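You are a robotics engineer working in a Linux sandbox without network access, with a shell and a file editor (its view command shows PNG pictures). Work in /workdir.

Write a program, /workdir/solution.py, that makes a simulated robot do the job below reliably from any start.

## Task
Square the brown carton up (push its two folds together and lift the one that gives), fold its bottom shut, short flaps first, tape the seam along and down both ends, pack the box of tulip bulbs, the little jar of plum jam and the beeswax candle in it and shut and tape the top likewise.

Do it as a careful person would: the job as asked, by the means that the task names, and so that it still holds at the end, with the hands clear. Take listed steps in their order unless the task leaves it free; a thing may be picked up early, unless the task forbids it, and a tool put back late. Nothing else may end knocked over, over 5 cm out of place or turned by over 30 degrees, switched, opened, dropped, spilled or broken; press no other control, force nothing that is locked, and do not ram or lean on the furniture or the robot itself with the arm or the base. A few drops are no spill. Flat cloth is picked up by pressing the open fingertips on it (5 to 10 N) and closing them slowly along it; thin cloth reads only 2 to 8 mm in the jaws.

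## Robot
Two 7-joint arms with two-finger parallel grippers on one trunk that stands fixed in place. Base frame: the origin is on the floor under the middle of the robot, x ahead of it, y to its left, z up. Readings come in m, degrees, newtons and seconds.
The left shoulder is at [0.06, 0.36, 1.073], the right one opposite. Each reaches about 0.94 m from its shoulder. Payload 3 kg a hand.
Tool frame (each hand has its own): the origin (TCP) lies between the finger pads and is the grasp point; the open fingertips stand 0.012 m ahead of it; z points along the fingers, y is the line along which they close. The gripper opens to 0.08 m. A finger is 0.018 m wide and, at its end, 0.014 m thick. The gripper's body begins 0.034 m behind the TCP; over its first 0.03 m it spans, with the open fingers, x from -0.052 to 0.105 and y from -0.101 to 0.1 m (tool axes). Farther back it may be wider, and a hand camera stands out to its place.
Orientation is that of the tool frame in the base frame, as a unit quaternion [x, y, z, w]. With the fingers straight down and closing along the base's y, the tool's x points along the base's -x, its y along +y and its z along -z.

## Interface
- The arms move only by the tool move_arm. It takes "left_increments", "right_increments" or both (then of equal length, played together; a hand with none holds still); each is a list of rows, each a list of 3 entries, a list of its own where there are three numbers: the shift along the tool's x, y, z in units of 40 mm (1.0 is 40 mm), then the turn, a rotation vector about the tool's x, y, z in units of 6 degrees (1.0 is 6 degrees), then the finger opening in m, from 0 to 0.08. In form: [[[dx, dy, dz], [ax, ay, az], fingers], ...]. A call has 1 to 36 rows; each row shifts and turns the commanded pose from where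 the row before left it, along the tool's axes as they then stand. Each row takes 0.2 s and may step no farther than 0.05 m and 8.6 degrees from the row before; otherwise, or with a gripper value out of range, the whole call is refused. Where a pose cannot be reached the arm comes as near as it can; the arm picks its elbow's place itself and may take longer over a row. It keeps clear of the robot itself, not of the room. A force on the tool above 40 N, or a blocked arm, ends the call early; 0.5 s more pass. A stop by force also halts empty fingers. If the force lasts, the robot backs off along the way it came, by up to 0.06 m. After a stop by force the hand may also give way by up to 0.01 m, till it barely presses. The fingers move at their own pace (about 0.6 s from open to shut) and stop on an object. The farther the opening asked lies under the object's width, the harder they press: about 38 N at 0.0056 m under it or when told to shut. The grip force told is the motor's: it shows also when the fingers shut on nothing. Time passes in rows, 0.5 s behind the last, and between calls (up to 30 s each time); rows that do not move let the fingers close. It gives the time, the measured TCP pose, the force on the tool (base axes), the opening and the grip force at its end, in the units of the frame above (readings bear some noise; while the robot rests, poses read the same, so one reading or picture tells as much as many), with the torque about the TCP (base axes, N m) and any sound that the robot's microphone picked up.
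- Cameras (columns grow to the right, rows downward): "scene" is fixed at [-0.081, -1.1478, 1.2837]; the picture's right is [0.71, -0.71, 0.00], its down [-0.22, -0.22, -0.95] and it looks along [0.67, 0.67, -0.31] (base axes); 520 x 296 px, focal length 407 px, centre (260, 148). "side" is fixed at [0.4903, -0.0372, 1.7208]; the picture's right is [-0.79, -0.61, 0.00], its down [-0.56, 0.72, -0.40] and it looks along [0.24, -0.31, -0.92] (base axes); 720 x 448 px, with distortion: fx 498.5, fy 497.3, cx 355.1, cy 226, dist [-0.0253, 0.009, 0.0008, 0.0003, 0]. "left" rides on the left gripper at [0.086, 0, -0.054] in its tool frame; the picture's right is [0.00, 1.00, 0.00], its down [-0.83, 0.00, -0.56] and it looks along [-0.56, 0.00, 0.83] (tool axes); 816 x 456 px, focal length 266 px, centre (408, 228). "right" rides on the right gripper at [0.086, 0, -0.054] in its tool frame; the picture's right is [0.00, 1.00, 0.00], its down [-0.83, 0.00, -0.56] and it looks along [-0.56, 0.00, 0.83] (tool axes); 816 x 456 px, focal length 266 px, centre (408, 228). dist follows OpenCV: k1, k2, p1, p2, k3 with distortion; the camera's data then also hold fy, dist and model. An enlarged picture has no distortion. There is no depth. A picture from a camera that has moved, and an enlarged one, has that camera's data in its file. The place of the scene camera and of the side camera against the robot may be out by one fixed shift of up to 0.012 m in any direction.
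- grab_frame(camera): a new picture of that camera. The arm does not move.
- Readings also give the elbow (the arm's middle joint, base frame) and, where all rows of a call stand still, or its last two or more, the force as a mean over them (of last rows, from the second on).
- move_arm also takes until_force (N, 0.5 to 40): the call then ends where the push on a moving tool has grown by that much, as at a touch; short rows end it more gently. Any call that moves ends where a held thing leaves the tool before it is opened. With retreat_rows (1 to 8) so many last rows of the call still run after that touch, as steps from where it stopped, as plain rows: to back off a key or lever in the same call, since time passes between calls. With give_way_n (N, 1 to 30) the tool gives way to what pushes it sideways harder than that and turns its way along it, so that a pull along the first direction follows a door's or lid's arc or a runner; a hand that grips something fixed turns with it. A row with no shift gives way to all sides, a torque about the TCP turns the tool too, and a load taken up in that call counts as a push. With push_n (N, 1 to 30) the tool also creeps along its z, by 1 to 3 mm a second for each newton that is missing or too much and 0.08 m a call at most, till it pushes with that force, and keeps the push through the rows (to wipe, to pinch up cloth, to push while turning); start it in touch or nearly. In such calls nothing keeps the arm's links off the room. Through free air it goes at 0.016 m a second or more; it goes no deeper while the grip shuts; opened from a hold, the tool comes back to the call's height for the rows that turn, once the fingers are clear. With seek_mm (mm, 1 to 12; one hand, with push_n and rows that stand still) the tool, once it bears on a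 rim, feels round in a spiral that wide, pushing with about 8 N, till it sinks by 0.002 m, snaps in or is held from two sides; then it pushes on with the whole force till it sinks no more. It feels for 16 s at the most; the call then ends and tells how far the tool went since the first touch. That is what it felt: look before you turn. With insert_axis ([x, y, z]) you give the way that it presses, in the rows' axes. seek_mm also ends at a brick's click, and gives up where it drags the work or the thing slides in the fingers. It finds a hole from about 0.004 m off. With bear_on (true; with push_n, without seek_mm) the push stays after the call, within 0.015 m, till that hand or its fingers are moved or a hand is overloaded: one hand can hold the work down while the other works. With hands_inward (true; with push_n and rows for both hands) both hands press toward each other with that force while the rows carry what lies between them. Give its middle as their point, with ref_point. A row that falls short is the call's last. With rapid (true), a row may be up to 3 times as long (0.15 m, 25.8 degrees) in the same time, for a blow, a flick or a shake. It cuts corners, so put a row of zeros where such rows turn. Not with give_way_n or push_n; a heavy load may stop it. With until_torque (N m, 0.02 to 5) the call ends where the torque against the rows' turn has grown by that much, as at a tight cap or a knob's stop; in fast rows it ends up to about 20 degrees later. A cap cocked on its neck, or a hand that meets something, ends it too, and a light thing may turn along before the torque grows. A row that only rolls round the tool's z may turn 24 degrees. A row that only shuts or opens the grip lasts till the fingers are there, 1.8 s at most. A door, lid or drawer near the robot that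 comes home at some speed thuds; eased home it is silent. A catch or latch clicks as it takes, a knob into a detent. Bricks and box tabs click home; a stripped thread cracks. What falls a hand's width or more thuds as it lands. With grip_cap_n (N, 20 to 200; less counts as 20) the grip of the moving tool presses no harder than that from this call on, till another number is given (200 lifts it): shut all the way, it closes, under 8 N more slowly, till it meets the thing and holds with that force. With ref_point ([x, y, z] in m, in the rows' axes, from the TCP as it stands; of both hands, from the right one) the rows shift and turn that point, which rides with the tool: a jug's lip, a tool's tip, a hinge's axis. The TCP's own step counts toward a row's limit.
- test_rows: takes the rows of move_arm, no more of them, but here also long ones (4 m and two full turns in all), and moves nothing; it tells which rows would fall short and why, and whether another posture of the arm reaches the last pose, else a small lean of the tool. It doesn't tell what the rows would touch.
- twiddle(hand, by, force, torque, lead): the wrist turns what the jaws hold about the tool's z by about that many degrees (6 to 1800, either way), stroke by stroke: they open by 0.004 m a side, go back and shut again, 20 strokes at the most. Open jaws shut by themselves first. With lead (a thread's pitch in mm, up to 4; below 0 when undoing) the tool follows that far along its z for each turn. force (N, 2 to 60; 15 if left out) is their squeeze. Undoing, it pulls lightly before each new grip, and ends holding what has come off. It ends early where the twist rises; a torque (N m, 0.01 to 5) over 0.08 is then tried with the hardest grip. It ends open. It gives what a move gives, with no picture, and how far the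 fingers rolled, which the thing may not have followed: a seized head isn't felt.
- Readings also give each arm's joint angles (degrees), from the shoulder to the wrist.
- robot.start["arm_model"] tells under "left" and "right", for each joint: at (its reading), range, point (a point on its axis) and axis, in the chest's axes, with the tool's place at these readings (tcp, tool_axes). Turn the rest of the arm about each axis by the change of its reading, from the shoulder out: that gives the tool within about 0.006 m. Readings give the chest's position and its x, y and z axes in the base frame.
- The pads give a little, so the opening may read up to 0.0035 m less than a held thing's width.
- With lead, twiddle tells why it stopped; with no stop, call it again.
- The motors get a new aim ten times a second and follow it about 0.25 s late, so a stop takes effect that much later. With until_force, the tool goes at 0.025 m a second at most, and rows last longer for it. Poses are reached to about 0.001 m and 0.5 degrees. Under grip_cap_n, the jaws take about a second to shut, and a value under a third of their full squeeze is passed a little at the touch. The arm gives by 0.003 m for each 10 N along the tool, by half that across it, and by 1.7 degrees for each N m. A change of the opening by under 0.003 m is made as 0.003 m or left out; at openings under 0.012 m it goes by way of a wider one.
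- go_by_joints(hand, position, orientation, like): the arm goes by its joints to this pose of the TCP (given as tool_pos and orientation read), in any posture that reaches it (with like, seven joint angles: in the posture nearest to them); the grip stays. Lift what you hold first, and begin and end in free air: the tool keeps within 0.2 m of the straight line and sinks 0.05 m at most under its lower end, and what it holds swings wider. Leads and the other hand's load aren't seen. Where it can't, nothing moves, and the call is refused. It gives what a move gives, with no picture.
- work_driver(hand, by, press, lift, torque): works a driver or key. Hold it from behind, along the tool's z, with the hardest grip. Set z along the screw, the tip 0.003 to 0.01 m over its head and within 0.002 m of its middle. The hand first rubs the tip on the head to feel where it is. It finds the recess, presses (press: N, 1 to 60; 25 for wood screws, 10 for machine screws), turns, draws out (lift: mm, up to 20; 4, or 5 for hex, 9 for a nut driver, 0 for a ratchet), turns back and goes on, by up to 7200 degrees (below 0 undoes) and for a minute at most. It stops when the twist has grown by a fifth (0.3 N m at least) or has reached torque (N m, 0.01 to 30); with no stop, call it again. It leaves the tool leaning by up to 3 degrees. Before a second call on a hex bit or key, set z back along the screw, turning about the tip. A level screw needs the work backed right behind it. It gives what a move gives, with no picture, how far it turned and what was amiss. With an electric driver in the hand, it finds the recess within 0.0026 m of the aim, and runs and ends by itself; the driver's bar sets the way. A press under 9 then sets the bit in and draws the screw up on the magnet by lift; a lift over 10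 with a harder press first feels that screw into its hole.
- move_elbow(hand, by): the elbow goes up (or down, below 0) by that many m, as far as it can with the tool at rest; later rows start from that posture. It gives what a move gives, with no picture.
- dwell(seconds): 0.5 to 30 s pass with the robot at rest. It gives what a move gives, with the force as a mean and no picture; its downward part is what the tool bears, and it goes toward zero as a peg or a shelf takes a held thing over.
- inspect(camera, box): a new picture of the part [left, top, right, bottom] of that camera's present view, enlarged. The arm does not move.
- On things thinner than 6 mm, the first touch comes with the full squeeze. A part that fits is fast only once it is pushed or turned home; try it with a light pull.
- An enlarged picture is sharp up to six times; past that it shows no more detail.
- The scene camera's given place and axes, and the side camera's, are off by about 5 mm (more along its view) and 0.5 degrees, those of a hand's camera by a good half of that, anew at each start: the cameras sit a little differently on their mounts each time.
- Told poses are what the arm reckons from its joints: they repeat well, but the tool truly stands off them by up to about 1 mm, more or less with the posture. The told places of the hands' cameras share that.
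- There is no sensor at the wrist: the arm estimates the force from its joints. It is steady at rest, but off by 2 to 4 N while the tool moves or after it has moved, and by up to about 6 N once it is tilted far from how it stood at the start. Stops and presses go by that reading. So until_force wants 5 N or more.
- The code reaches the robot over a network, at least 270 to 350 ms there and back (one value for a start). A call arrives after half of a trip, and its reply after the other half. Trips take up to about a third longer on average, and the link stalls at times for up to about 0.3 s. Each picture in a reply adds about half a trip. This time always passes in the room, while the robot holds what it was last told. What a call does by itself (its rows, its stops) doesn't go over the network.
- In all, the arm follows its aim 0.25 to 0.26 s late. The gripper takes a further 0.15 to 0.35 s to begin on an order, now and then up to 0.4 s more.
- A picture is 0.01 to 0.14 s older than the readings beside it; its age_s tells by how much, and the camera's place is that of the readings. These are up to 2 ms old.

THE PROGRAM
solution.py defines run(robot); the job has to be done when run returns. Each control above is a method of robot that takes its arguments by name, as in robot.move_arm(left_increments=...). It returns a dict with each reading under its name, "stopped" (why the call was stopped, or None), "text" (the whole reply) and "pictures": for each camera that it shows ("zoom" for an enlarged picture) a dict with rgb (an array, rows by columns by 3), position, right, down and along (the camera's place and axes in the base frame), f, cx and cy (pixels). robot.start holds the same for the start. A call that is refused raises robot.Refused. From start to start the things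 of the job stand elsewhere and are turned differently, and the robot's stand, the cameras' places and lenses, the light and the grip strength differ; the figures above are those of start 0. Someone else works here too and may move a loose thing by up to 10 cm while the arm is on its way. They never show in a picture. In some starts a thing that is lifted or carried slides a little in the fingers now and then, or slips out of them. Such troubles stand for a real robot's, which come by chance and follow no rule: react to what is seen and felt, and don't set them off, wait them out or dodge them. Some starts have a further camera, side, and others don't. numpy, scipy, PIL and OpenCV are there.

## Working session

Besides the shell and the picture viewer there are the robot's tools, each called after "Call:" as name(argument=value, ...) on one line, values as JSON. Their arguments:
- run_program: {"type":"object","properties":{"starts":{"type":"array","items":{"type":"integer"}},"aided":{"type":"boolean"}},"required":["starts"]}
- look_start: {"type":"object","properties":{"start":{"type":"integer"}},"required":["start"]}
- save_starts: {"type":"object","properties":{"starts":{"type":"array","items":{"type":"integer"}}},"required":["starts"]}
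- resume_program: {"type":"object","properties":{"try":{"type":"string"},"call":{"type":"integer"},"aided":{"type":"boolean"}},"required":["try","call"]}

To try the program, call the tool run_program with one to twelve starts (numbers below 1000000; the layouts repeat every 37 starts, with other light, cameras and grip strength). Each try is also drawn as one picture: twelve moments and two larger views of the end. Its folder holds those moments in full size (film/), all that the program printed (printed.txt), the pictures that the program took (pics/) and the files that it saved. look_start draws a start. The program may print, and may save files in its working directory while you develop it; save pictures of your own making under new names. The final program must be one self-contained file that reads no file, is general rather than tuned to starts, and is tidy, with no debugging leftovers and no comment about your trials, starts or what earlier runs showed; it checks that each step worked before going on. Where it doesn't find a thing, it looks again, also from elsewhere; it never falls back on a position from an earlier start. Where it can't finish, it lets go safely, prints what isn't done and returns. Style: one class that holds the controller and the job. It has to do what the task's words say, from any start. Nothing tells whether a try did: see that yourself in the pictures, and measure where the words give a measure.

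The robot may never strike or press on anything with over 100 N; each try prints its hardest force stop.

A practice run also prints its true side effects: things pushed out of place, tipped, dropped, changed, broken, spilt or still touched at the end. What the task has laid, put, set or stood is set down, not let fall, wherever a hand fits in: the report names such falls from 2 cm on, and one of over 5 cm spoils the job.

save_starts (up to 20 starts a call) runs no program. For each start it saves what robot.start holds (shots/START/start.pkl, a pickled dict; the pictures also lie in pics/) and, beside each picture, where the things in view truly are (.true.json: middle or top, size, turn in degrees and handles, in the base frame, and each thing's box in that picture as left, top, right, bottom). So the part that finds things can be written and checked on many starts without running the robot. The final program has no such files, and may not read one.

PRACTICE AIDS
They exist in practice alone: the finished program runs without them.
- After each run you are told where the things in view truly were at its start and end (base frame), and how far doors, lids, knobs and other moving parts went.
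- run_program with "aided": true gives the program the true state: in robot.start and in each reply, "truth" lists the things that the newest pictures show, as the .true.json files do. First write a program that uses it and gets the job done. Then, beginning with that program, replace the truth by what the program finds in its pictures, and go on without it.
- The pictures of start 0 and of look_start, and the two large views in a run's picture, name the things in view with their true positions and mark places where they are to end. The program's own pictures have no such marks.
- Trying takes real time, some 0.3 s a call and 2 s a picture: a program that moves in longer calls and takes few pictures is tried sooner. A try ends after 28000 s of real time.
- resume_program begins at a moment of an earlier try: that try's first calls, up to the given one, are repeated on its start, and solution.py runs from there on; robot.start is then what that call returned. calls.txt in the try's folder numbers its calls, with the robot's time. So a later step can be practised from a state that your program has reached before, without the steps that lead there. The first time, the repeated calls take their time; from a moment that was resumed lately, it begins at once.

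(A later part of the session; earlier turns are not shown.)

```bash
cd /workdir; python3 -c "
import pickle,json,glob
for i in range(37):
    s=pickle.load(open(f'shots/{i}/start.pkl','rb'))
    T={}
    for f in glob.glob(f'shots/{i}/pics/*.true.json'):
        for t in json.load(open(f))['things']: T[t['name']]=t
    print(i,list(s['pictures']),s['left_tool_pos'],s['right_tool_pos'],s['chest position'])
    for k,t in T.items():
        if 'size' in t: print('     ',k,t.get('centre',t.get('top')),t['size'],t['yaw'],t.get('foot_top_z'))
"
```

```text
0 ['scene', 'right', 'left', 'side'] [0.5188, 0.0179, 1.0462] [0.3611, -0.4106, 1.0559] [-0.0001, 0.0001, 1.0731]
      brown carton [0.69, -0.28, 0.772] [0.2, 0.096, 0.004] -90.0 [0.77, 0.773]
      box of tulip bulbs [0.597, -0.059, 0.791] [0.09, 0.052, 0.042] 96.0 [0.77, 0.812]
      brown carton inside [0.648, -0.28, 0.843] [0.188, 0.128] -90.0 None
      little jar of plum jam [0.69, -0.595, 0.804] [0.054, 0.054, 0.068] -90.0 [0.77, 0.838]
      beeswax candle [0.73, -0.1, 0.797] [0.048, 0.048, 0.054] -90.0 [0.77, 0.824]
1 ['scene', 'right', 'left', 'side'] [0.4839, 0.0411, 1.0376] [0.5012, -0.3807, 1.1039] [0.0001, -0.0, 1.0729]
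      brown carton [0.708, -0.217, 0.772] [0.2, 0.096, 0.004] -102.0 [0.77, 0.773]
      box of tulip bulbs [0.594, -0.022, 0.791] [0.09, 0.052, 0.042] 125.0 [0.77, 0.812]
      brown carton inside [0.667, -0.208, 0.843] [0.188, 0.128] -102.0 None
      little jar of plum jam [0.716, -0.522, 0.804] [0.054, 0.054, 0.068] -94.0 [0.77, 0.838]
      beeswax candle [0.737, -0.052, 0.797] [0.048, 0.048, 0.054] -83.0 [0.77, 0.824]
2 ['scene', 'right', 'left', 'side'] [0.485, -0.0104, 1.0786] [0.4994, -0.4705, 1.0306] [0.0, 0.0001, 1.0731]
      brown carton [0.647, -0.246, 0.772] [0.2, 0.096, 0.004] -82.0 [0.77, 0.773]
      box of tulip bulbs [0.613, -0.058, 0.791] [0.09, 0.052, 0.042] -90.0 [0.77, 0.812]
      brown carton inside [0.605, -0.252, 0.843] [0.188, 0.128] -82.0 None
      little jar of plum jam [0.656, -0.539, 0.804] [0.054, 0.054, 0.068] -124.0 [0.77, 0.838]
      beeswax candle [0.707, -0.074, 0.797] [0.048, 0.048, 0.054] -84.0 [0.77, 0.824]
3 ['scene', 'right', 'left', 'side'] [0.6211, -0.0409, 1.02] [0.483, -0.4561, 1.036] [0.0, -0.0001, 1.073]
      brown carton [0.711, -0.308, 0.772] [0.2, 0.096, 0.004] -47.0 [0.77, 0.773]
      box of tulip bulbs [0.587, 0.0, 0.791] [0.09, 0.052, 0.042] -97.0 [0.77, 0.812]
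      brown carton inside [0.681, -0.337, 0.843] [0.188, 0.128] -47.0 None
      little jar of plum jam [0.675, -0.534, 0.804] [0.054, 0.054, 0.068] -92.0 [0.77, 0.838]
      beeswax candle [0.702, -0.065, 0.797] [0.048, 0.048, 0.054] -111.0 [0.77, 0.824]
      teal tape gun [0.731, -0.666, 0.799] [0.307, 0.125, 0.058] 6.0 [0.77, 0.828]
4 ['scene', 'right', 'left', 'side'] [0.4413, 0.537, 1.0607] [0.4661, -0.4066, 1.0613] [-0.0001, 0.0, 1.0729]
      brown carton [0.643, -0.214, 0.772] [0.2, 0.096, 0.004] -83.0 [0.77, 0.773]
      box of tulip bulbs [0.653, -0.019, 0.791] [0.09, 0.052, 0.042] -38.0 [0.77, 0.812]
      brown carton inside [0.602, -0.219, 0.843] [0.188, 0.128] -83.0 None
      little jar of plum jam [0.696, -0.525, 0.804] [0.054, 0.054, 0.068] -80.0 [0.77, 0.838]
      beeswax candle [0.76, -0.063, 0.797] [0.048, 0.048, 0.054] -85.0 [0.77, 0.824]
      light swift arm [0.602, -0.475, 0.679] [0.46, 0.032, 0.018] -90.0 [0.67, 0.688]
      arm rest board [0.635, -0.475, 0.66] [0.13, 0.3, 0.02] 180.0 [0.65, 0.67]
5 ['scene', 'right', 'left', 'side'] [0.6045, -0.0069, 1.0389] [0.4308, -0.3685, 1.053] [0.0, -0.0001, 1.0729]
      brown carton [0.691, -0.281, 0.772] [0.2, 0.096, 0.004] -98.0 [0.77, 0.773]
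      box of tulip bulbs [0.613, -0.105, 0.791] [0.09, 0.052, 0.042] -45.0 [0.77, 0.812]
      brown carton inside [0.649, -0.275, 0.843] [0.188, 0.128] -98.0 None
      little jar of plum jam [0.685, -0.587, 0.804] [0.054, 0.054, 0.068] -74.0 [0.77, 0.838]
      beeswax candle [0.753, -0.065, 0.797] [0.048, 0.048, 0.054] -94.0 [0.77, 0.824]
6 ['scene', 'right', 'left', 'side'] [0.3335, 0.0379, 1.123] [0.477, -0.3882, 1.1181] [0.0001, 0.0001, 1.0728]
      brown carton [0.744, -0.284, 0.772] [0.2, 0.096, 0.004] -67.0 [0.77, 0.773]
      box of tulip bulbs [0.603, -0.077, 0.791] [0.09, 0.052, 0.042] 91.0 [0.77, 0.812]
      brown carton inside [0.705, -0.301, 0.843] [0.188, 0.128] -67.0 None
      little jar of plum jam [0.685, -0.591, 0.804] [0.054, 0.054, 0.068] -66.0 [0.77, 0.838]
      beeswax candle [0.742, -0.096, 0.797] [0.048, 0.048, 0.054] -89.0 [0.77, 0.824]
7 ['scene', 'right', 'left', 'side'] [0.407, 0.0566, 1.09] [0.4542, -0.4395, 1.1166] [0.0001, -0.0002, 1.0729]
      box of tulip bulbs [0.586, -0.004, 0.791] [0.09, 0.052, 0.042] 79.0 [0.77, 0.812]
      brown carton inside [0.695, -0.187, 0.843] [0.188, 0.128] -119.0 None
      little jar of plum jam [0.677, -0.545, 0.804] [0.054, 0.054, 0.068] -84.0 [0.77, 0.838]
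      beeswax candle [0.746, -0.04, 0.797] [0.048, 0.048, 0.054] -92.0 [0.77, 0.824]
8 ['scene', 'right', 'left', 'side'] [0.4096, 0.0324, 1.0543] [0.4395, -0.3717, 1.029] [0.0, 0.0001, 1.0732]
      brown carton [0.735, -0.203, 0.772] [0.2, 0.096, 0.004] -94.0 [0.77, 0.773]
      box of tulip bulbs [0.595, 0.016, 0.791] [0.09, 0.052, 0.042] -40.0 [0.77, 0.812]
      brown carton inside [0.693, -0.2, 0.843] [0.188, 0.128] -94.0 None
      little jar of plum jam [0.69, -0.545, 0.804] [0.054, 0.054, 0.068] -90.0 [0.77, 0.838]
      beeswax candle [0.73, -0.05, 0.797] [0.048, 0.048, 0.054] -90.0 [0.77, 0.824]
      arm rest board [0.635, -0.475, 0.66] [0.13, 0.3, 0.02] 180.0 [0.65, 0.67]
9 ['scene', 'right', 'left', 'side'] [0.5739, -0.0227, 1.0365] [0.3657, -0.3957, 1.1281] [-0.0001, 0.0, 1.073]
      brown carton [0.7, -0.274, 0.772] [0.2, 0.096, 0.004] -47.0 [0.77, 0.773]
      box of tulip bulbs [0.602, -0.037, 0.791] [0.09, 0.052, 0.042] 90.0 [0.77, 0.812]
      brown carton inside [0.669, -0.303, 0.843] [0.188, 0.128] -47.0 None
      little jar of plum jam [0.661, -0.521, 0.804] [0.054, 0.054, 0.068] -83.0 [0.77, 0.838]
      beeswax candle [0.74, -0.017, 0.797] [0.048, 0.048, 0.054] -112.0 [0.77, 0.824]
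10 ['scene', 'right', 'left', 'side'] [0.485, 0.0149, 1.1016] [0.4284, -0.3507, 1.1184] [0.0001, 0.0001, 1.073]
      brown carton [0.728, -0.247, 0.772] [0.2, 0.096, 0.004] -77.0 [0.77, 0.773]
      box of tulip bulbs [0.627, -0.031, 0.791] [0.09, 0.052, 0.042] -49.0 [0.77, 0.812]
      brown carton inside [0.687, -0.257, 0.843] [0.188, 0.128] -77.0 None
      little jar of plum jam [0.653, -0.547, 0.804] [0.054, 0.054, 0.068] -86.0 [0.77, 0.838]
      beeswax candle [0.737, -0.074, 0.797] [0.048, 0.048, 0.054] -105.0 [0.77, 0.824]
11 ['scene', 'right', 'left', 'side'] [0.4846, -0.0175, 1.122] [0.4006, -0.3305, 1.1039] [0.0, 0.0001, 1.0729]
      brown carton [0.708, -0.273, 0.772] [0.2, 0.096, 0.004] -93.0 [0.77, 0.773]
      box of tulip bulbs [0.635, -0.053, 0.791] [0.09, 0.052, 0.042] -28.0 [0.77, 0.812]
      brown carton inside [0.666, -0.271, 0.843] [0.188, 0.128] -93.0 None
      little jar of plum jam [0.72, -0.545, 0.804] [0.054, 0.054, 0.068] -97.0 [0.77, 0.838]
      beeswax candle [0.732, -0.015, 0.797] [0.048, 0.048, 0.054] -87.0 [0.77, 0.824]
12 ['scene', 'right', 'left', 'side'] [0.5747, 0.1015, 1.093] [0.4176, -0.3075, 1.0472] [0.0001, -0.0001, 1.073]
      brown carton [0.668, -0.228, 0.772] [0.2, 0.096, 0.004] -101.0 [0.77, 0.773]
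      box of tulip bulbs [0.651, -0.009, 0.791] [0.09, 0.052, 0.042] 156.0 [0.77, 0.812]
      brown carton inside [0.627, -0.22, 0.843] [0.188, 0.128] -101.0 None
      little jar of plum jam [0.69, -0.532, 0.804] [0.054, 0.054, 0.068] -100.0 [0.77, 0.838]
      beeswax candle [0.752, -0.034, 0.797] [0.048, 0.048, 0.054] -83.0 [0.77, 0.824]
13 ['scene', 'right', 'left', 'side'] [0.4857, -0.0132, 1.1254] [0.4617, -0.3978, 1.072] [-0.0001, -0.0001, 1.073]
      brown carton [0.716, -0.252, 0.772] [0.2, 0.096, 0.004] -98.0 [0.77, 0.773]
      box of tulip bulbs [0.621, -0.087, 0.791] [0.09, 0.052, 0.042] -178.0 [0.77, 0.812]
      brown carton inside [0.674, -0.246, 0.843] [0.188, 0.128] -98.0 None
      little jar of plum jam [0.71, -0.532, 0.804] [0.054, 0.054, 0.068] -109.0 [0.77, 0.838]
      beeswax candle [0.737, -0.072, 0.797] [0.048, 0.048, 0.054] -98.0 [0.77, 0.824]
      light swift arm [0.602, -0.475, 0.679] [0.46, 0.032, 0.018] -90.0 [0.67, 0.688]
14 ['scene', 'right', 'left', 'side'] [0.6709, 0.116, 1.0922] [0.3851, -0.3701, 1.0246] [-0.0001, -0.0001, 1.073]
      brown carton [0.69, -0.23, 0.772] [0.2, 0.096, 0.004] -90.0 [0.77, 0.773]
      box of tulip bulbs [0.638, 0.021, 0.791] [0.09, 0.052, 0.042] 17.0 [0.77, 0.812]
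      brown carton inside [0.648, -0.23, 0.843] [0.188, 0.128] -90.0 None
      little jar of plum jam [0.69, -0.545, 0.804] [0.054, 0.054, 0.068] -90.0 [0.77, 0.838]
      beeswax candle [0.73, -0.05, 0.797] [0.048, 0.048, 0.054] -90.0 [0.77, 0.824]
15 ['scene', 'right', 'left', 'side'] [0.6596, 0.027, 1.0356] [0.4714, -0.3951, 1.0843] [-0.0001, -0.0, 1.073]
      brown carton [0.69, -0.28, 0.772] [0.2, 0.096, 0.004] -90.0 [0.77, 0.773]
      box of tulip bulbs [0.629, -0.051, 0.791] [0.09, 0.052, 0.042] 131.0 [0.77, 0.812]
      brown carton inside [0.648, -0.28, 0.843] [0.188, 0.128] -90.0 None
      little jar of plum jam [0.69, -0.595, 0.804] [0.054, 0.054, 0.068] -90.0 [0.77, 0.838]
      beeswax candle [0.73, -0.1, 0.797] [0.048, 0.048, 0.054] -90.0 [0.77, 0.824]
      linen tray [0.99, 0.015, 0.781] [0.23, 0.22, 0.022] -90.0 [0.77, 0.792]
16 ['scene', 'right', 'left', 'side'] [0.5459, -0.0223, 1.0191] [0.3526, -0.3935, 1.0422] [0.0002, 0.0002, 1.073]
      brown carton [0.701, -0.262, 0.772] [0.2, 0.096, 0.004] -84.0 [0.77, 0.773]
      box of tulip bulbs [0.656, -0.054, 0.791] [0.09, 0.052, 0.042] 2.0 [0.77, 0.812]
      brown carton inside [0.659, -0.267, 0.843] [0.188, 0.128] -84.0 None
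      little jar of plum jam [0.675, -0.533, 0.804] [0.054, 0.054, 0.068] -65.0 [0.77, 0.838]
      beeswax candle [0.76, -0.035, 0.797] [0.048, 0.048, 0.054] -91.0 [0.77, 0.824]
17 ['scene', 'right', 'left', 'side'] [0.5536, -0.0009, 1.1149] [0.4872, -0.4732, 1.1093] [-0.0001, -0.0, 1.073]
      brown carton [0.72, -0.264, 0.772] [0.2, 0.096, 0.004] -100.0 [0.77, 0.773]
      box of tulip bulbs [0.608, -0.027, 0.791] [0.09, 0.052, 0.042] -128.0 [0.77, 0.812]
      brown carton inside [0.678, -0.256, 0.843] [0.188, 0.128] -100.0 None
      little jar of plum jam [0.657, -0.539, 0.804] [0.054, 0.054, 0.068] -100.0 [0.77, 0.838]
      beeswax candle [0.74, -0.028, 0.797] [0.048, 0.048, 0.054] -70.0 [0.77, 0.824]
18 ['scene', 'right', 'left', 'side'] [0.5699, 0.0013, 1.1157] [0.5256, -0.4313, 1.0708] [0.0, -0.0, 1.073]
      brown carton [0.712, -0.255, 0.772] [0.2, 0.096, 0.004] -66.0 [0.77, 0.773]
      box of tulip bulbs [0.636, -0.048, 0.791] [0.09, 0.052, 0.042] 138.0 [0.77, 0.812]
      brown carton inside [0.674, -0.272, 0.843] [0.188, 0.128] -66.0 None
      little jar of plum jam [0.697, -0.549, 0.804] [0.054, 0.054, 0.068] -109.0 [0.77, 0.838]
      beeswax candle [0.763, -0.042, 0.797] [0.048, 0.048, 0.054] -104.0 [0.77, 0.824]
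19 ['scene', 'right', 'left', 'side'] [0.6295, 0.0248, 1.0728] [0.4735, -0.5116, 1.0363] [-0.0001, -0.0, 1.073]
      brown carton [0.69, -0.28, 0.772] [0.2, 0.096, 0.004] -90.0 [0.77, 0.773]
      box of tulip bulbs [0.607, -0.057, 0.791] [0.09, 0.052, 0.042] 13.0 [0.77, 0.812]
      brown carton inside [0.648, -0.28, 0.843] [0.188, 0.128] -90.0 None
      little jar of plum jam [0.69, -0.595, 0.804] [0.054, 0.054, 0.068] -90.0 [0.77, 0.838]
      beeswax candle [0.73, -0.1, 0.797] [0.048, 0.048, 0.054] -90.0 [0.77, 0.824]
      arm rest board [0.635, -0.525, 0.66] [0.13, 0.3, 0.02] 180.0 [0.65, 0.67]
      teal tape gun [0.731, -0.725, 0.799] [0.307, 0.125, 0.058] 0.0 [0.77, 0.828]
20 ['scene', 'right', 'left', 'side'] [0.6552, -0.0001, 1.0195] [0.4818, -0.4524, 1.0582] [0.0, -0.0001, 1.073]
      brown carton [0.714, -0.287, 0.772] [0.2, 0.096, 0.004] -59.0 [0.77, 0.773]
      box of tulip bulbs [0.614, -0.036, 0.791] [0.09, 0.052, 0.042] 52.0 [0.77, 0.812]
      brown carton inside [0.678, -0.309, 0.843] [0.188, 0.128] -59.0 None
      little jar of plum jam [0.681, -0.541, 0.804] [0.054, 0.054, 0.068] -93.0 [0.77, 0.838]
      beeswax candle [0.735, -0.047, 0.797] [0.048, 0.048, 0.054] -108.0 [0.77, 0.824]
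      linen tray [0.99, 0.065, 0.781] [0.23, 0.22, 0.022] -90.0 [0.77, 0.792]
      arm rest board [0.635, -0.475, 0.66] [0.13, 0.3, 0.02] 180.0 [0.65, 0.67]
21 ['scene', 'right', 'left', 'side'] [0.4807, 0.0579, 1.0259] [0.4606, -0.4719, 1.0991] [-0.0, 0.0, 1.0732]
      brown carton [0.69, -0.23, 0.772] [0.2, 0.096, 0.004] -90.0 [0.77, 0.773]
      box of tulip bulbs [0.603, 0.015, 0.791] [0.09, 0.052, 0.042] -121.0 [0.77, 0.812]
      brown carton inside [0.648, -0.23, 0.843] [0.188, 0.128] -90.0 None
      little jar of plum jam [0.69, -0.545, 0.804] [0.054, 0.054, 0.068] -90.0 [0.77, 0.838]
      beeswax candle [0.73, -0.05, 0.797] [0.048, 0.048, 0.054] -90.0 [0.77, 0.824]
22 ['scene', 'right', 'left', 'side'] [0.4848, -0.0147, 1.0259] [0.4515, -0.4795, 1.0724] [0.0001, -0.0002, 1.0729]
      brown carton [0.683, -0.243, 0.772] [0.2, 0.096, 0.004] -75.0 [0.77, 0.773]
      box of tulip bulbs [0.602, -0.079, 0.791] [0.09, 0.052, 0.042] 14.0 [0.77, 0.812]
      brown carton inside [0.643, -0.254, 0.843] [0.188, 0.128] -75.0 None
      little jar of plum jam [0.676, -0.541, 0.804] [0.054, 0.054, 0.068] -85.0 [0.77, 0.838]
      beeswax candle [0.715, -0.053, 0.797] [0.048, 0.048, 0.054] -81.0 [0.77, 0.824]
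23 ['scene', 'right', 'left', 'side'] [0.4839, 0.0306, 1.1062] [0.4037, -0.3736, 1.0666] [0.0001, -0.0, 1.0728]
      brown carton [0.729, -0.228, 0.772] [0.2, 0.096, 0.004] -67.0 [0.77, 0.773]
      box of tulip bulbs [0.601, 0.005, 0.791] [0.09, 0.052, 0.042] -70.0 [0.77, 0.812]
      brown carton inside [0.69, -0.245, 0.843] [0.188, 0.128] -67.0 None
      little jar of plum jam [0.726, -0.522, 0.804] [0.054, 0.054, 0.068] -94.0 [0.77, 0.838]
      beeswax candle [0.699, -0.039, 0.797] [0.048, 0.048, 0.054] -84.0 [0.77, 0.824]
24 ['scene', 'right', 'left', 'side'] [0.5552, 0.0318, 1.0227] [0.3946, -0.3722, 1.0863] [0.0001, 0.0001, 1.073]
      brown carton [0.69, -0.23, 0.772] [0.2, 0.096, 0.004] -90.0 [0.77, 0.773]
      box of tulip bulbs [0.602, 0.012, 0.791] [0.09, 0.052, 0.042] 100.0 [0.77, 0.812]
      brown carton inside [0.648, -0.23, 0.843] [0.188, 0.128] -90.0 None
      little jar of plum jam [0.69, -0.545, 0.804] [0.054, 0.054, 0.068] -90.0 [0.77, 0.838]
      beeswax candle [0.73, -0.05, 0.797] [0.048, 0.048, 0.054] -90.0 [0.77, 0.824]
25 ['scene', 'right', 'left', 'side'] [0.4079, 0.0461, 1.0533] [0.5023, -0.4655, 1.0193] [-0.0, 0.0001, 1.0729]
      brown carton [0.713, -0.253, 0.772] [0.2, 0.096, 0.004] -96.0 [0.77, 0.773]
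      box of tulip bulbs [0.618, -0.061, 0.791] [0.09, 0.052, 0.042] 69.0 [0.77, 0.812]
      brown carton inside [0.671, -0.249, 0.843] [0.188, 0.128] -96.0 None
      little jar of plum jam [0.705, -0.528, 0.804] [0.054, 0.054, 0.068] -64.0 [0.77, 0.838]
      beeswax candle [0.762, -0.041, 0.797] [0.048, 0.048, 0.054] -65.0 [0.77, 0.824]
      arm rest board [0.635, -0.475, 0.66] [0.13, 0.3, 0.02] 180.0 [0.65, 0.67]
26 ['scene', 'right', 'left', 'side'] [0.485, 0.0029, 1.0477] [0.4836, -0.4456, 1.0499] [-0.0002, 0.0, 1.0729]
      brown carton [0.64, -0.315, 0.772] [0.2, 0.096, 0.004] -2.0 [0.77, 0.773]
      box of tulip bulbs [0.632, -0.01, 0.791] [0.09, 0.052, 0.042] 91.0 [0.77, 0.812]
      brown carton inside [0.638, -0.357, 0.843] [0.188, 0.128] -2.0 None
      little jar of plum jam [0.68, -0.536, 0.804] [0.054, 0.054, 0.068] -79.0 [0.77, 0.838]
      beeswax candle [0.73, -0.073, 0.797] [0.048, 0.048, 0.054] -80.0 [0.77, 0.824]
      teal tape gun [0.744, -0.679, 0.799] [0.307, 0.125, 0.058] 6.0 [0.77, 0.828]
27 ['scene', 'right', 'left', 'side'] [0.485, 0.0037, 1.0566] [0.3947, -0.3767, 1.0393] [-0.0001, 0.0002, 1.0729]
      brown carton [0.707, -0.248, 0.772] [0.2, 0.096, 0.004] -74.0 [0.77, 0.773]
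      box of tulip bulbs [0.606, -0.055, 0.791] [0.09, 0.052, 0.042] 58.0 [0.77, 0.812]
      brown carton inside [0.667, -0.26, 0.843] [0.188, 0.128] -74.0 None
      little jar of plum jam [0.68, -0.533, 0.804] [0.054, 0.054, 0.068] -74.0 [0.77, 0.838]
      beeswax candle [0.702, -0.03, 0.797] [0.048, 0.048, 0.054] -68.0 [0.77, 0.824]
      light swift arm [0.602, -0.475, 0.679] [0.46, 0.032, 0.018] -90.0 [0.67, 0.688]
28 ['scene', 'right', 'left', 'side'] [0.6759, 0.1348, 1.0827] [0.4777, -0.3335, 1.025] [-0.0, 0.0003, 1.073]
      brown carton [0.742, -0.219, 0.772] [0.2, 0.096, 0.004] -99.0 [0.77, 0.773]
      box of tulip bulbs [0.62, -0.03, 0.791] [0.09, 0.052, 0.042] -90.0 [0.77, 0.812]
      brown carton inside [0.7, -0.212, 0.843] [0.188, 0.128] -99.0 None
      little jar of plum jam [0.69, -0.545, 0.804] [0.054, 0.054, 0.068] -90.0 [0.77, 0.838]
      beeswax candle [0.73, -0.05, 0.797] [0.048, 0.048, 0.054] -90.0 [0.77, 0.824]
29 ['scene', 'right', 'left', 'side'] [0.4835, 0.0406, 1.0304] [0.4252, -0.3282, 1.1187] [0.0002, 0.0002, 1.073]
      box of tulip bulbs [0.595, -0.001, 0.791] [0.09, 0.052, 0.042] -97.0 [0.77, 0.812]
      brown carton inside [0.668, -0.207, 0.843] [0.188, 0.128] -116.0 None
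      little jar of plum jam [0.717, -0.534, 0.804] [0.054, 0.054, 0.068] -73.0 [0.77, 0.838]
      beeswax candle [0.746, -0.066, 0.797] [0.048, 0.048, 0.054] -97.0 [0.77, 0.824]
30 ['scene', 'right', 'left', 'side'] [0.4061, 0.0584, 1.0612] [0.465, -0.3939, 1.0565] [0.0, -0.0001, 1.0727]
      brown carton [0.722, -0.238, 0.772] [0.2, 0.096, 0.004] -68.0 [0.77, 0.773]
      box of tulip bulbs [0.608, -0.013, 0.791] [0.09, 0.052, 0.042] -90.0 [0.77, 0.812]
      brown carton inside [0.683, -0.254, 0.843] [0.188, 0.128] -68.0 None
      little jar of plum jam [0.663, -0.524, 0.804] [0.054, 0.054, 0.068] -77.0 [0.77, 0.838]
      beeswax candle [0.708, -0.06, 0.797] [0.048, 0.048, 0.054] -105.0 [0.77, 0.824]
      arm rest board [0.635, -0.475, 0.66] [0.13, 0.3, 0.02] 180.0 [0.65, 0.67]
31 ['scene', 'right', 'left', 'side'] [0.4828, 0.0488, 1.0332] [0.4397, -0.3766, 1.125] [-0.0, -0.0, 1.073]
      box of tulip bulbs [0.617, 0.006, 0.791] [0.09, 0.052, 0.042] 38.0 [0.77, 0.812]
      brown carton inside [0.687, -0.212, 0.843] [0.188, 0.128] -126.0 None
      little jar of plum jam [0.719, -0.53, 0.804] [0.054, 0.054, 0.068] -93.0 [0.77, 0.838]
      beeswax candle [0.716, -0.043, 0.797] [0.048, 0.048, 0.054] -112.0 [0.77, 0.824]
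32 ['scene', 'right', 'left', 'side'] [0.6334, -0.0136, 1.0309] [0.4761, -0.3962, 1.0983] [0.0, 0.0003, 1.0729]
      brown carton [0.675, -0.245, 0.772] [0.2, 0.096, 0.004] -86.0 [0.77, 0.773]
      box of tulip bulbs [0.635, 0.01, 0.791] [0.09, 0.052, 0.042] -12.0 [0.77, 0.812]
      brown carton inside [0.633, -0.248, 0.843] [0.188, 0.128] -86.0 None
      little jar of plum jam [0.676, -0.53, 0.804] [0.054, 0.054, 0.068] -104.0 [0.77, 0.838]
      beeswax candle [0.751, -0.074, 0.797] [0.048, 0.048, 0.054] -116.0 [0.77, 0.824]
      linen tray [0.99, 0.065, 0.781] [0.23, 0.22, 0.022] -90.0 [0.77, 0.792]
33 ['scene', 'right', 'left', 'side'] [0.4079, 0.044, 1.0931] [0.4052, -0.4362, 1.0677] [-0.0002, -0.0001, 1.0728]
      brown carton [0.683, -0.242, 0.772] [0.2, 0.096, 0.004] -78.0 [0.77, 0.773]
      box of tulip bulbs [0.619, -0.041, 0.791] [0.09, 0.052, 0.042] 53.0 [0.77, 0.812]
      brown carton inside [0.642, -0.251, 0.843] [0.188, 0.128] -78.0 None
      little jar of plum jam [0.726, -0.545, 0.804] [0.054, 0.054, 0.068] -86.0 [0.77, 0.838]
      beeswax candle [0.729, -0.027, 0.797] [0.048, 0.048, 0.054] -73.0 [0.77, 0.824]
      light swift arm [0.602, -0.475, 0.679] [0.46, 0.032, 0.018] -90.0 [0.67, 0.688]
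34 ['scene', 'right', 'left', 'side'] [0.5455, -0.0364, 1.0497] [0.4532, -0.4611, 1.0417] [0.0001, 0.0001, 1.073]
      brown carton [0.74, -0.31, 0.772] [0.2, 0.096, 0.004] -92.0 [0.77, 0.773]
      box of tulip bulbs [0.588, -0.075, 0.791] [0.09, 0.052, 0.042] 101.0 [0.77, 0.812]
      brown carton inside [0.698, -0.308, 0.843] [0.188, 0.128] -92.0 None
      little jar of plum jam [0.676, -0.574, 0.804] [0.054, 0.054, 0.068] -75.0 [0.77, 0.838]
      beeswax candle [0.727, -0.082, 0.797] [0.048, 0.048, 0.054] -64.0 [0.77, 0.824]
      light swift arm [0.602, -0.525, 0.679] [0.46, 0.032, 0.018] -90.0 [0.67, 0.688]
      arm rest board [0.635, -0.525, 0.66] [0.13, 0.3, 0.02] 180.0 [0.65, 0.67]
35 ['scene', 'right', 'left', 'side'] [0.6494, -0.0019, 1.0676] [0.4653, -0.4712, 1.1174] [-0.0, -0.0, 1.0729]
      brown carton [0.742, -0.225, 0.772] [0.2, 0.096, 0.004] -84.0 [0.77, 0.773]
      box of tulip bulbs [0.607, -0.033, 0.791] [0.09, 0.052, 0.042] -131.0 [0.77, 0.812]
      brown carton inside [0.7, -0.229, 0.843] [0.188, 0.128] -84.0 None
      little jar of plum jam [0.676, -0.53, 0.804] [0.054, 0.054, 0.068] -95.0 [0.77, 0.838]
      beeswax candle [0.715, -0.07, 0.797] [0.048, 0.048, 0.054] -63.0 [0.77, 0.824]
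36 ['scene', 'right', 'left', 'side'] [0.4845, -0.0184, 1.0992] [0.4349, -0.3356, 1.109] [0.0001, 0.0, 1.0729]
      brown carton [0.641, -0.25, 0.772] [0.2, 0.096, 0.004] -89.0 [0.77, 0.773]
      box of tulip bulbs [0.622, -0.013, 0.791] [0.09, 0.052, 0.042] -66.0 [0.77, 0.812]
      brown carton inside [0.598, -0.25, 0.843] [0.188, 0.128] -89.0 None
      little jar of plum jam [0.688, -0.534, 0.804] [0.054, 0.054, 0.068] -117.0 [0.77, 0.838]
      beeswax candle [0.72, -0.045, 0.797] [0.048, 0.048, 0.054] -97.0 [0.77, 0.824]
```

```bash
cd /workdir; cat > solution.py <<'EOF'
def run(robot):
    print(robot.start.keys())
    print(robot.start.get("truth"))
    for cam, box in [("scene",[270,75,410,200]),("side",[80,0,340,230]),("side",[400,35,540,155]),("scene",[345,190,445,275]),("scene",[175,170,340,260]),("side",[265,140,475,350])]:
        r = robot.inspect(camera=cam, box=box)
        print(r["text"])
        print({k:(v if k!='rgb' else v.shape) for k,v in r["pictures"]["zoom"].items()})
EOF
```

```text
(no output)
```

Call:
run_program(starts=[0], aided=true)

```text
start 0: the program ran to its end; ended at 3 s after 6 calls; force stops 0; side effects: none; picture: runs/003_start0/film.png
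truly, at the start (base frame, m): brown carton middle [0.69, -0.28, 0.772], turned -90.0 degrees; box of tulip bulbs middle [0.597, -0.059, 0.791], turned 96.0 degrees; brown carton inside top [0.648, -0.28, 0.843], turned -90.0 degrees; little jar of plum jam middle [0.69, -0.595, 0.804], turned -90.0 degrees; beeswax candle middle [0.73, -0.1, 0.797], turned -90.0 degrees; brown carton back bottom flap middle [0.607, -0.42, 0.781], turned to 0.0 degrees (shut 90.0, open 0.0); brown carton right bottom flap middle [0.611, -0.45, 0.774], turned to -0.0 degrees (shut 90.0, open 0.0); brown carton left bottom flap middle [0.611, -0.25, 0.778], turned to 0.0 degrees (shut 90.0, open 0.0); brown carton front bottom flap middle [0.607, -0.28, 0.772], turned to 0.0 degrees (shut 90.0, open 0.0); brown carton left wall middle [0.69, -0.25, 0.778], turned to 2.0 degrees (shut 90.0, open 0.0); brown carton back wall middle [0.69, -0.42, 0.781], turned to 178.0 degrees (shut 90.0, open 0.0); brown carton right wall middle [0.69, -0.45, 0.774], turned to 2.0 degrees (shut 90.0, open 0.0)
truly, at the end (base frame, m): brown carton middle [0.69, -0.28, 0.772], turned -90.0 degrees; box of tulip bulbs middle [0.597, -0.059, 0.791], turned 96.0 degrees; brown carton inside top [0.648, -0.28, 0.843], turned -90.0 degrees; little jar of plum jam middle [0.69, -0.595, 0.804], turned -90.0 degrees; beeswax candle middle [0.73, -0.1, 0.797], turned -90.0 degrees; brown carton back bottom flap middle [0.607, -0.42, 0.781], turned to 0.0 degrees (shut 90.0, open 0.0); brown carton right bottom flap middle [0.611, -0.45, 0.774], turned to -0.0 degrees (shut 90.0, open 0.0); brown carton left bottom flap middle [0.611, -0.25, 0.778], turned to 0.0 degrees (shut 90.0, open 0.0); brown carton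 front bottom flap middle [0.607, -0.28, 0.772], turned to 0.0 degrees (shut 90.0, open 0.0); brown carton left wall middle [0.69, -0.25, 0.778], turned to 2.0 degrees (shut 90.0, open 0.0); brown carton back wall middle [0.69, -0.42, 0.781], turned to 178.0 degrees (shut 90.0, open 0.0); brown carton right wall middle [0.69, -0.45, 0.774], turned to 2.0 degrees (shut 90.0, open 0.0)
truly, parts that move: brown carton back bottom flap turns from 90 (shut) to 0 (open) degrees: 0 at the start, 0 to 0 on the way, 0 at the end; brown carton right bottom flap turns from 90 (shut) to 0 (open) degrees: -0 at the start, -0 to -0 on the way, -0 at the end; brown carton left bottom flap turns from 90 (shut) to 0 (open) degrees: 0 at the start, 0 to 0 on the way, 0 at the end; brown carton front bottom flap turns from 90 (shut) to 0 (open) degrees: 0 at the start, 0 to 0 on the way, 0 at the end; brown carton left wall turns from 90 (shut) to 0 (open) degrees: 2 at the start, 2 to 2 on the way, 2 at the end; brown carton back wall turns from 90 (shut) to 0 (open) degrees: 178 at the start, 178 to 178 on the way, 178 at the end; brown carton right wall turns from 90 (shut) to 0 (open) degrees: 2 at the start, 2 to 2 on the way, 2 at the end
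2]], 'moves': 'turns', 'axis': [0.0, 1.0, 0.0], 'pivot': [0.642, -0.28, 0.772], 'now': 0.0, 'shut_open': [90.0, 0.0]}, {'name': 'brown carton left wall', 'centre': [0.69, -0.25, 0.778], 'moves': 'turns', 'axis': [-1.0, 0.0, 0.0], 'pivot': [0.69, -0.32, 0.779], 'now': 2.0, 'shut_open': [90.0, 0.0]}, {'name': 'brown carton back wall', 'centre': [0.69, -0.42, 0.781], 'moves': 'turns', 'axis': [-1.0, 0.0, 0.0], 'pivot': [0.69, -0.52, 0.779], 'now': 178.0, 'shut_open': [90.0, 0.0]}, {'name': 'brown carton right wall', 'centre': [0.69, -0.45, 0.774], 'moves': 'turns', 'axis': [-1.0, 0.0, 0.0], 'pivot': [0.69, -0.38, 0.773], 'now': 2.0, 'shut_open': [90.0, 0.0]}]
2.37 times; it has an f, cx and cy of its own
{'position': array([-0.081 , -1.1478,  1.2837]), 'right': array([ 0.7079, -0.7063,  0.    ]), 'down': array([-0.2199, -0.2204, -0.9503]), 'along': array([ 0.6712,  0.6727, -0.3113]), 'f': 962.9, 'cx': 70.6, 'cy': 172.9, 'age_s': 0.054, 'rgb': (296, 520, 3)}
1.93 times; it has an f, cx and cy of its own
{'position': array([ 0.4903, -0.0372,  1.7208]), 'right': array([-0.7886, -0.6149,  0.    ]), 'down': array([-0.5644,  0.7239, -0.3968]), 'along': array([ 0.244 , -0.313 , -0.9179]), 'f': 960.7, 'cx': 642.8, 'cy': 442.3, 'age_s': 0.071, 'rgb': (450, 720, 3)}
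3.70 times; it has an f, cx and cy of its own
{'position': array([ 0.4903, -0.0372,  1.7208]), 'right': array([-0.7886, -0.6149,  0.    ]), 'down': array([-0.5644,  0.7239, -0.3968]), 'along': array([ 0.244 , -0.313 , -0.9179]), 'f': 1842.9, 'cx': -67.3, 'cy': 713.2, 'age_s': 0.062, 'rgb': (450, 720, 3)}
3.48 times; it has an f, cx and cy of its own
{'position': array([-0.081 , -1.1478,  1.2837]), 'right': array([ 0.7079, -0.7063,  0.    ]), 'down': array([-0.2199, -0.2204, -0.9503]), 'along': array([ 0.6712,  0.6727, -0.3113]), 'f': 1416.0, 'cx': -210.1, 'cy': -146.3, 'age_s': 0.054, 'rgb': (296, 520, 3)}
3.15 times; it has an f, cx and cy of its own
{'position': array([-0.081 , -1.1478,  1.2837]), 'right': array([ 0.7079, -0.7063,  0.    ]), 'down': array([-0.2199, -0.2204, -0.9503]), 'along': array([ 0.6712,  0.6727, -0.3113]), 'f': 1281.5, 'cx': 267.9, 'cy': -63.2, 'age_s': 0.102, 'rgb': (296, 520, 3)}
2.13 times; it has an f, cx and cy of its own
{'position': array([ 0.4903, -0.0372,  1.7208]), 'right': array([-0.7886, -0.6149,  0.    ]), 'down': array([-0.5644,  0.7239, -0.3968]), 'along': array([ 0.244 , -0.313 , -0.9179]), 'f': 1063.4, 'cx': 328.1, 'cy': 184.2, 'age_s': 0.062, 'rgb': (450, 720, 3)}
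```

```bash
cd /workdir; ls -R runs/003_start0; cat runs/003_start0/calls.txt; ls pics
```

```text
runs/003_start0:
calls.txt
film
film.png
pics
printed.txt
solution.py

runs/003_start0/film:
00_0s.png
01_0s.png
02_0s.png
03_0s.png
04_0s.png
05_0s.png
06_3s.png
07_3s.png
08_3s.png
09_3s.png
10_3s.png
11_3s.png

runs/003_start0/pics:
000_left.json
000_left.png
000_right.json
000_right.png
000_scene.json
000_scene.png
000_side.json
000_side.png
001_zoom.json
001_zoom.png
002_zoom.json
002_zoom.png
003_zoom.json
003_zoom.png
004_zoom.json
004_zoom.png
005_zoom.json
005_zoom.png
006_zoom.json
006_zoom.png
1 0.2 s inspect
2 0.6 s inspect
3 1.1 s inspect
4 1.5 s inspect
5 2.0 s inspect
6 2.4 s inspect
```

View /workdir/runs/003_start0/film.png

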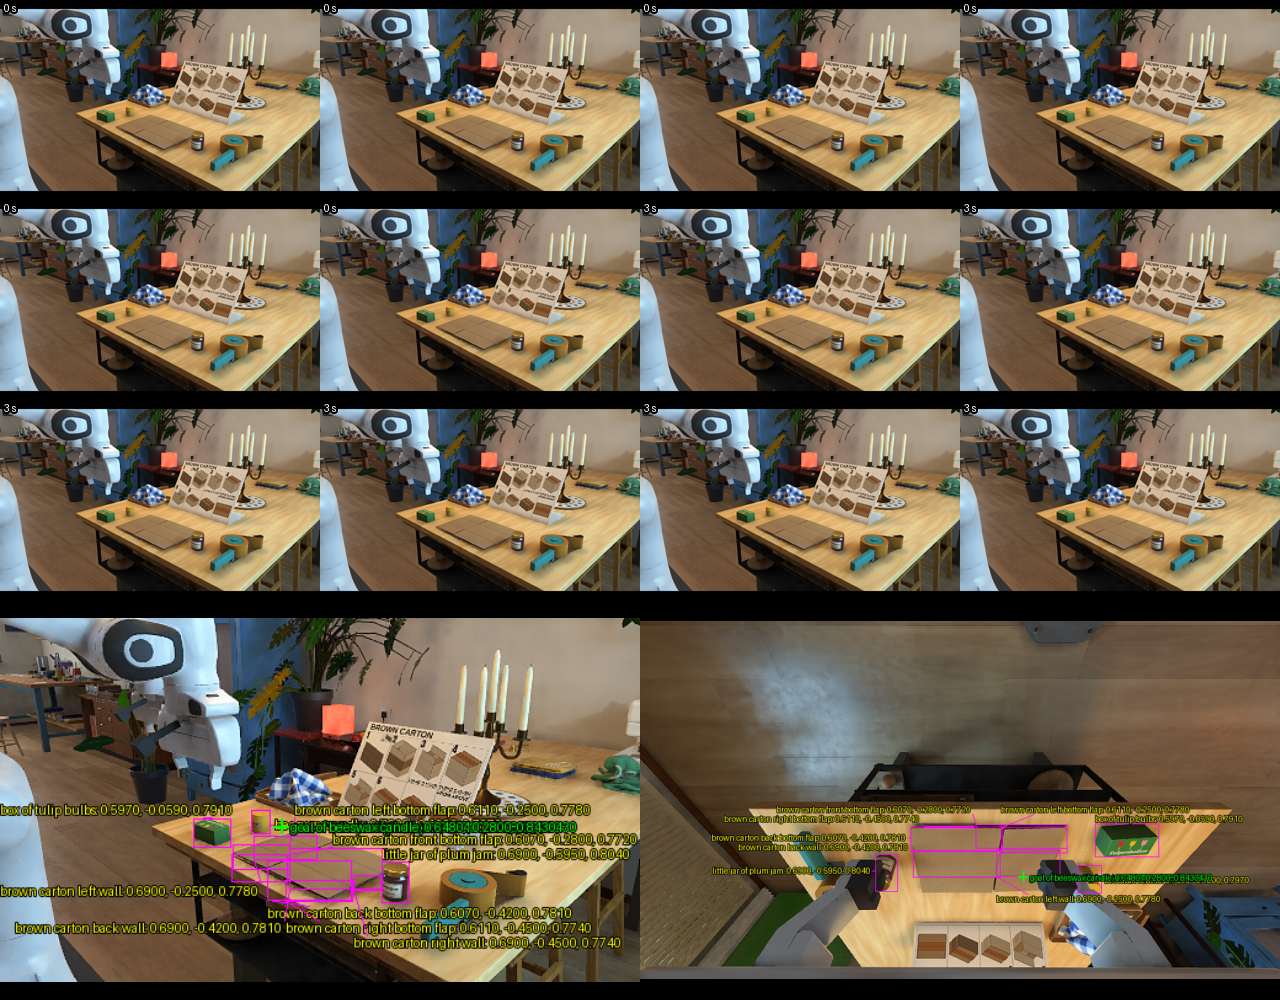

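```bash
cd /workdir; mkdir -p tmp; cat > mont.py <<'EOF'
import sys
from PIL import Image, ImageDraw
def mont(files, out, cols=2, w=720):
    ims=[]
    for f in files:
        im=Image.open(f).convert('RGB'); h=int(im.height*w/im.width); im=im.resize((w,h),Image.LANCZOS)
        ImageDraw.Draw(im).text((3,3),f.split('/')[-1],fill=(255,255,0)); ims.append(im)
    rows=[ims[i:i+cols] for i in range(0,len(ims),cols)]
    H=sum(max(i.height for i in r) for r in rows)
    M=Image.new('RGB',(w*cols,H)); y=0
    for r in rows:
        for j,i in enumerate(r): M.paste(i,(j*w,y))
        y+=max(i.height for i in r)
    M.save(out)
if __name__=='__main__':
    mont(sys.argv[4:],sys.argv[1],int(sys.argv[2]),int(sys.argv[3]))
EOF
python3 mont.py tmp/m.png 2 800 runs/003_start0/pics/00[1-6]_zoom.png
```

```text
(no output)
```

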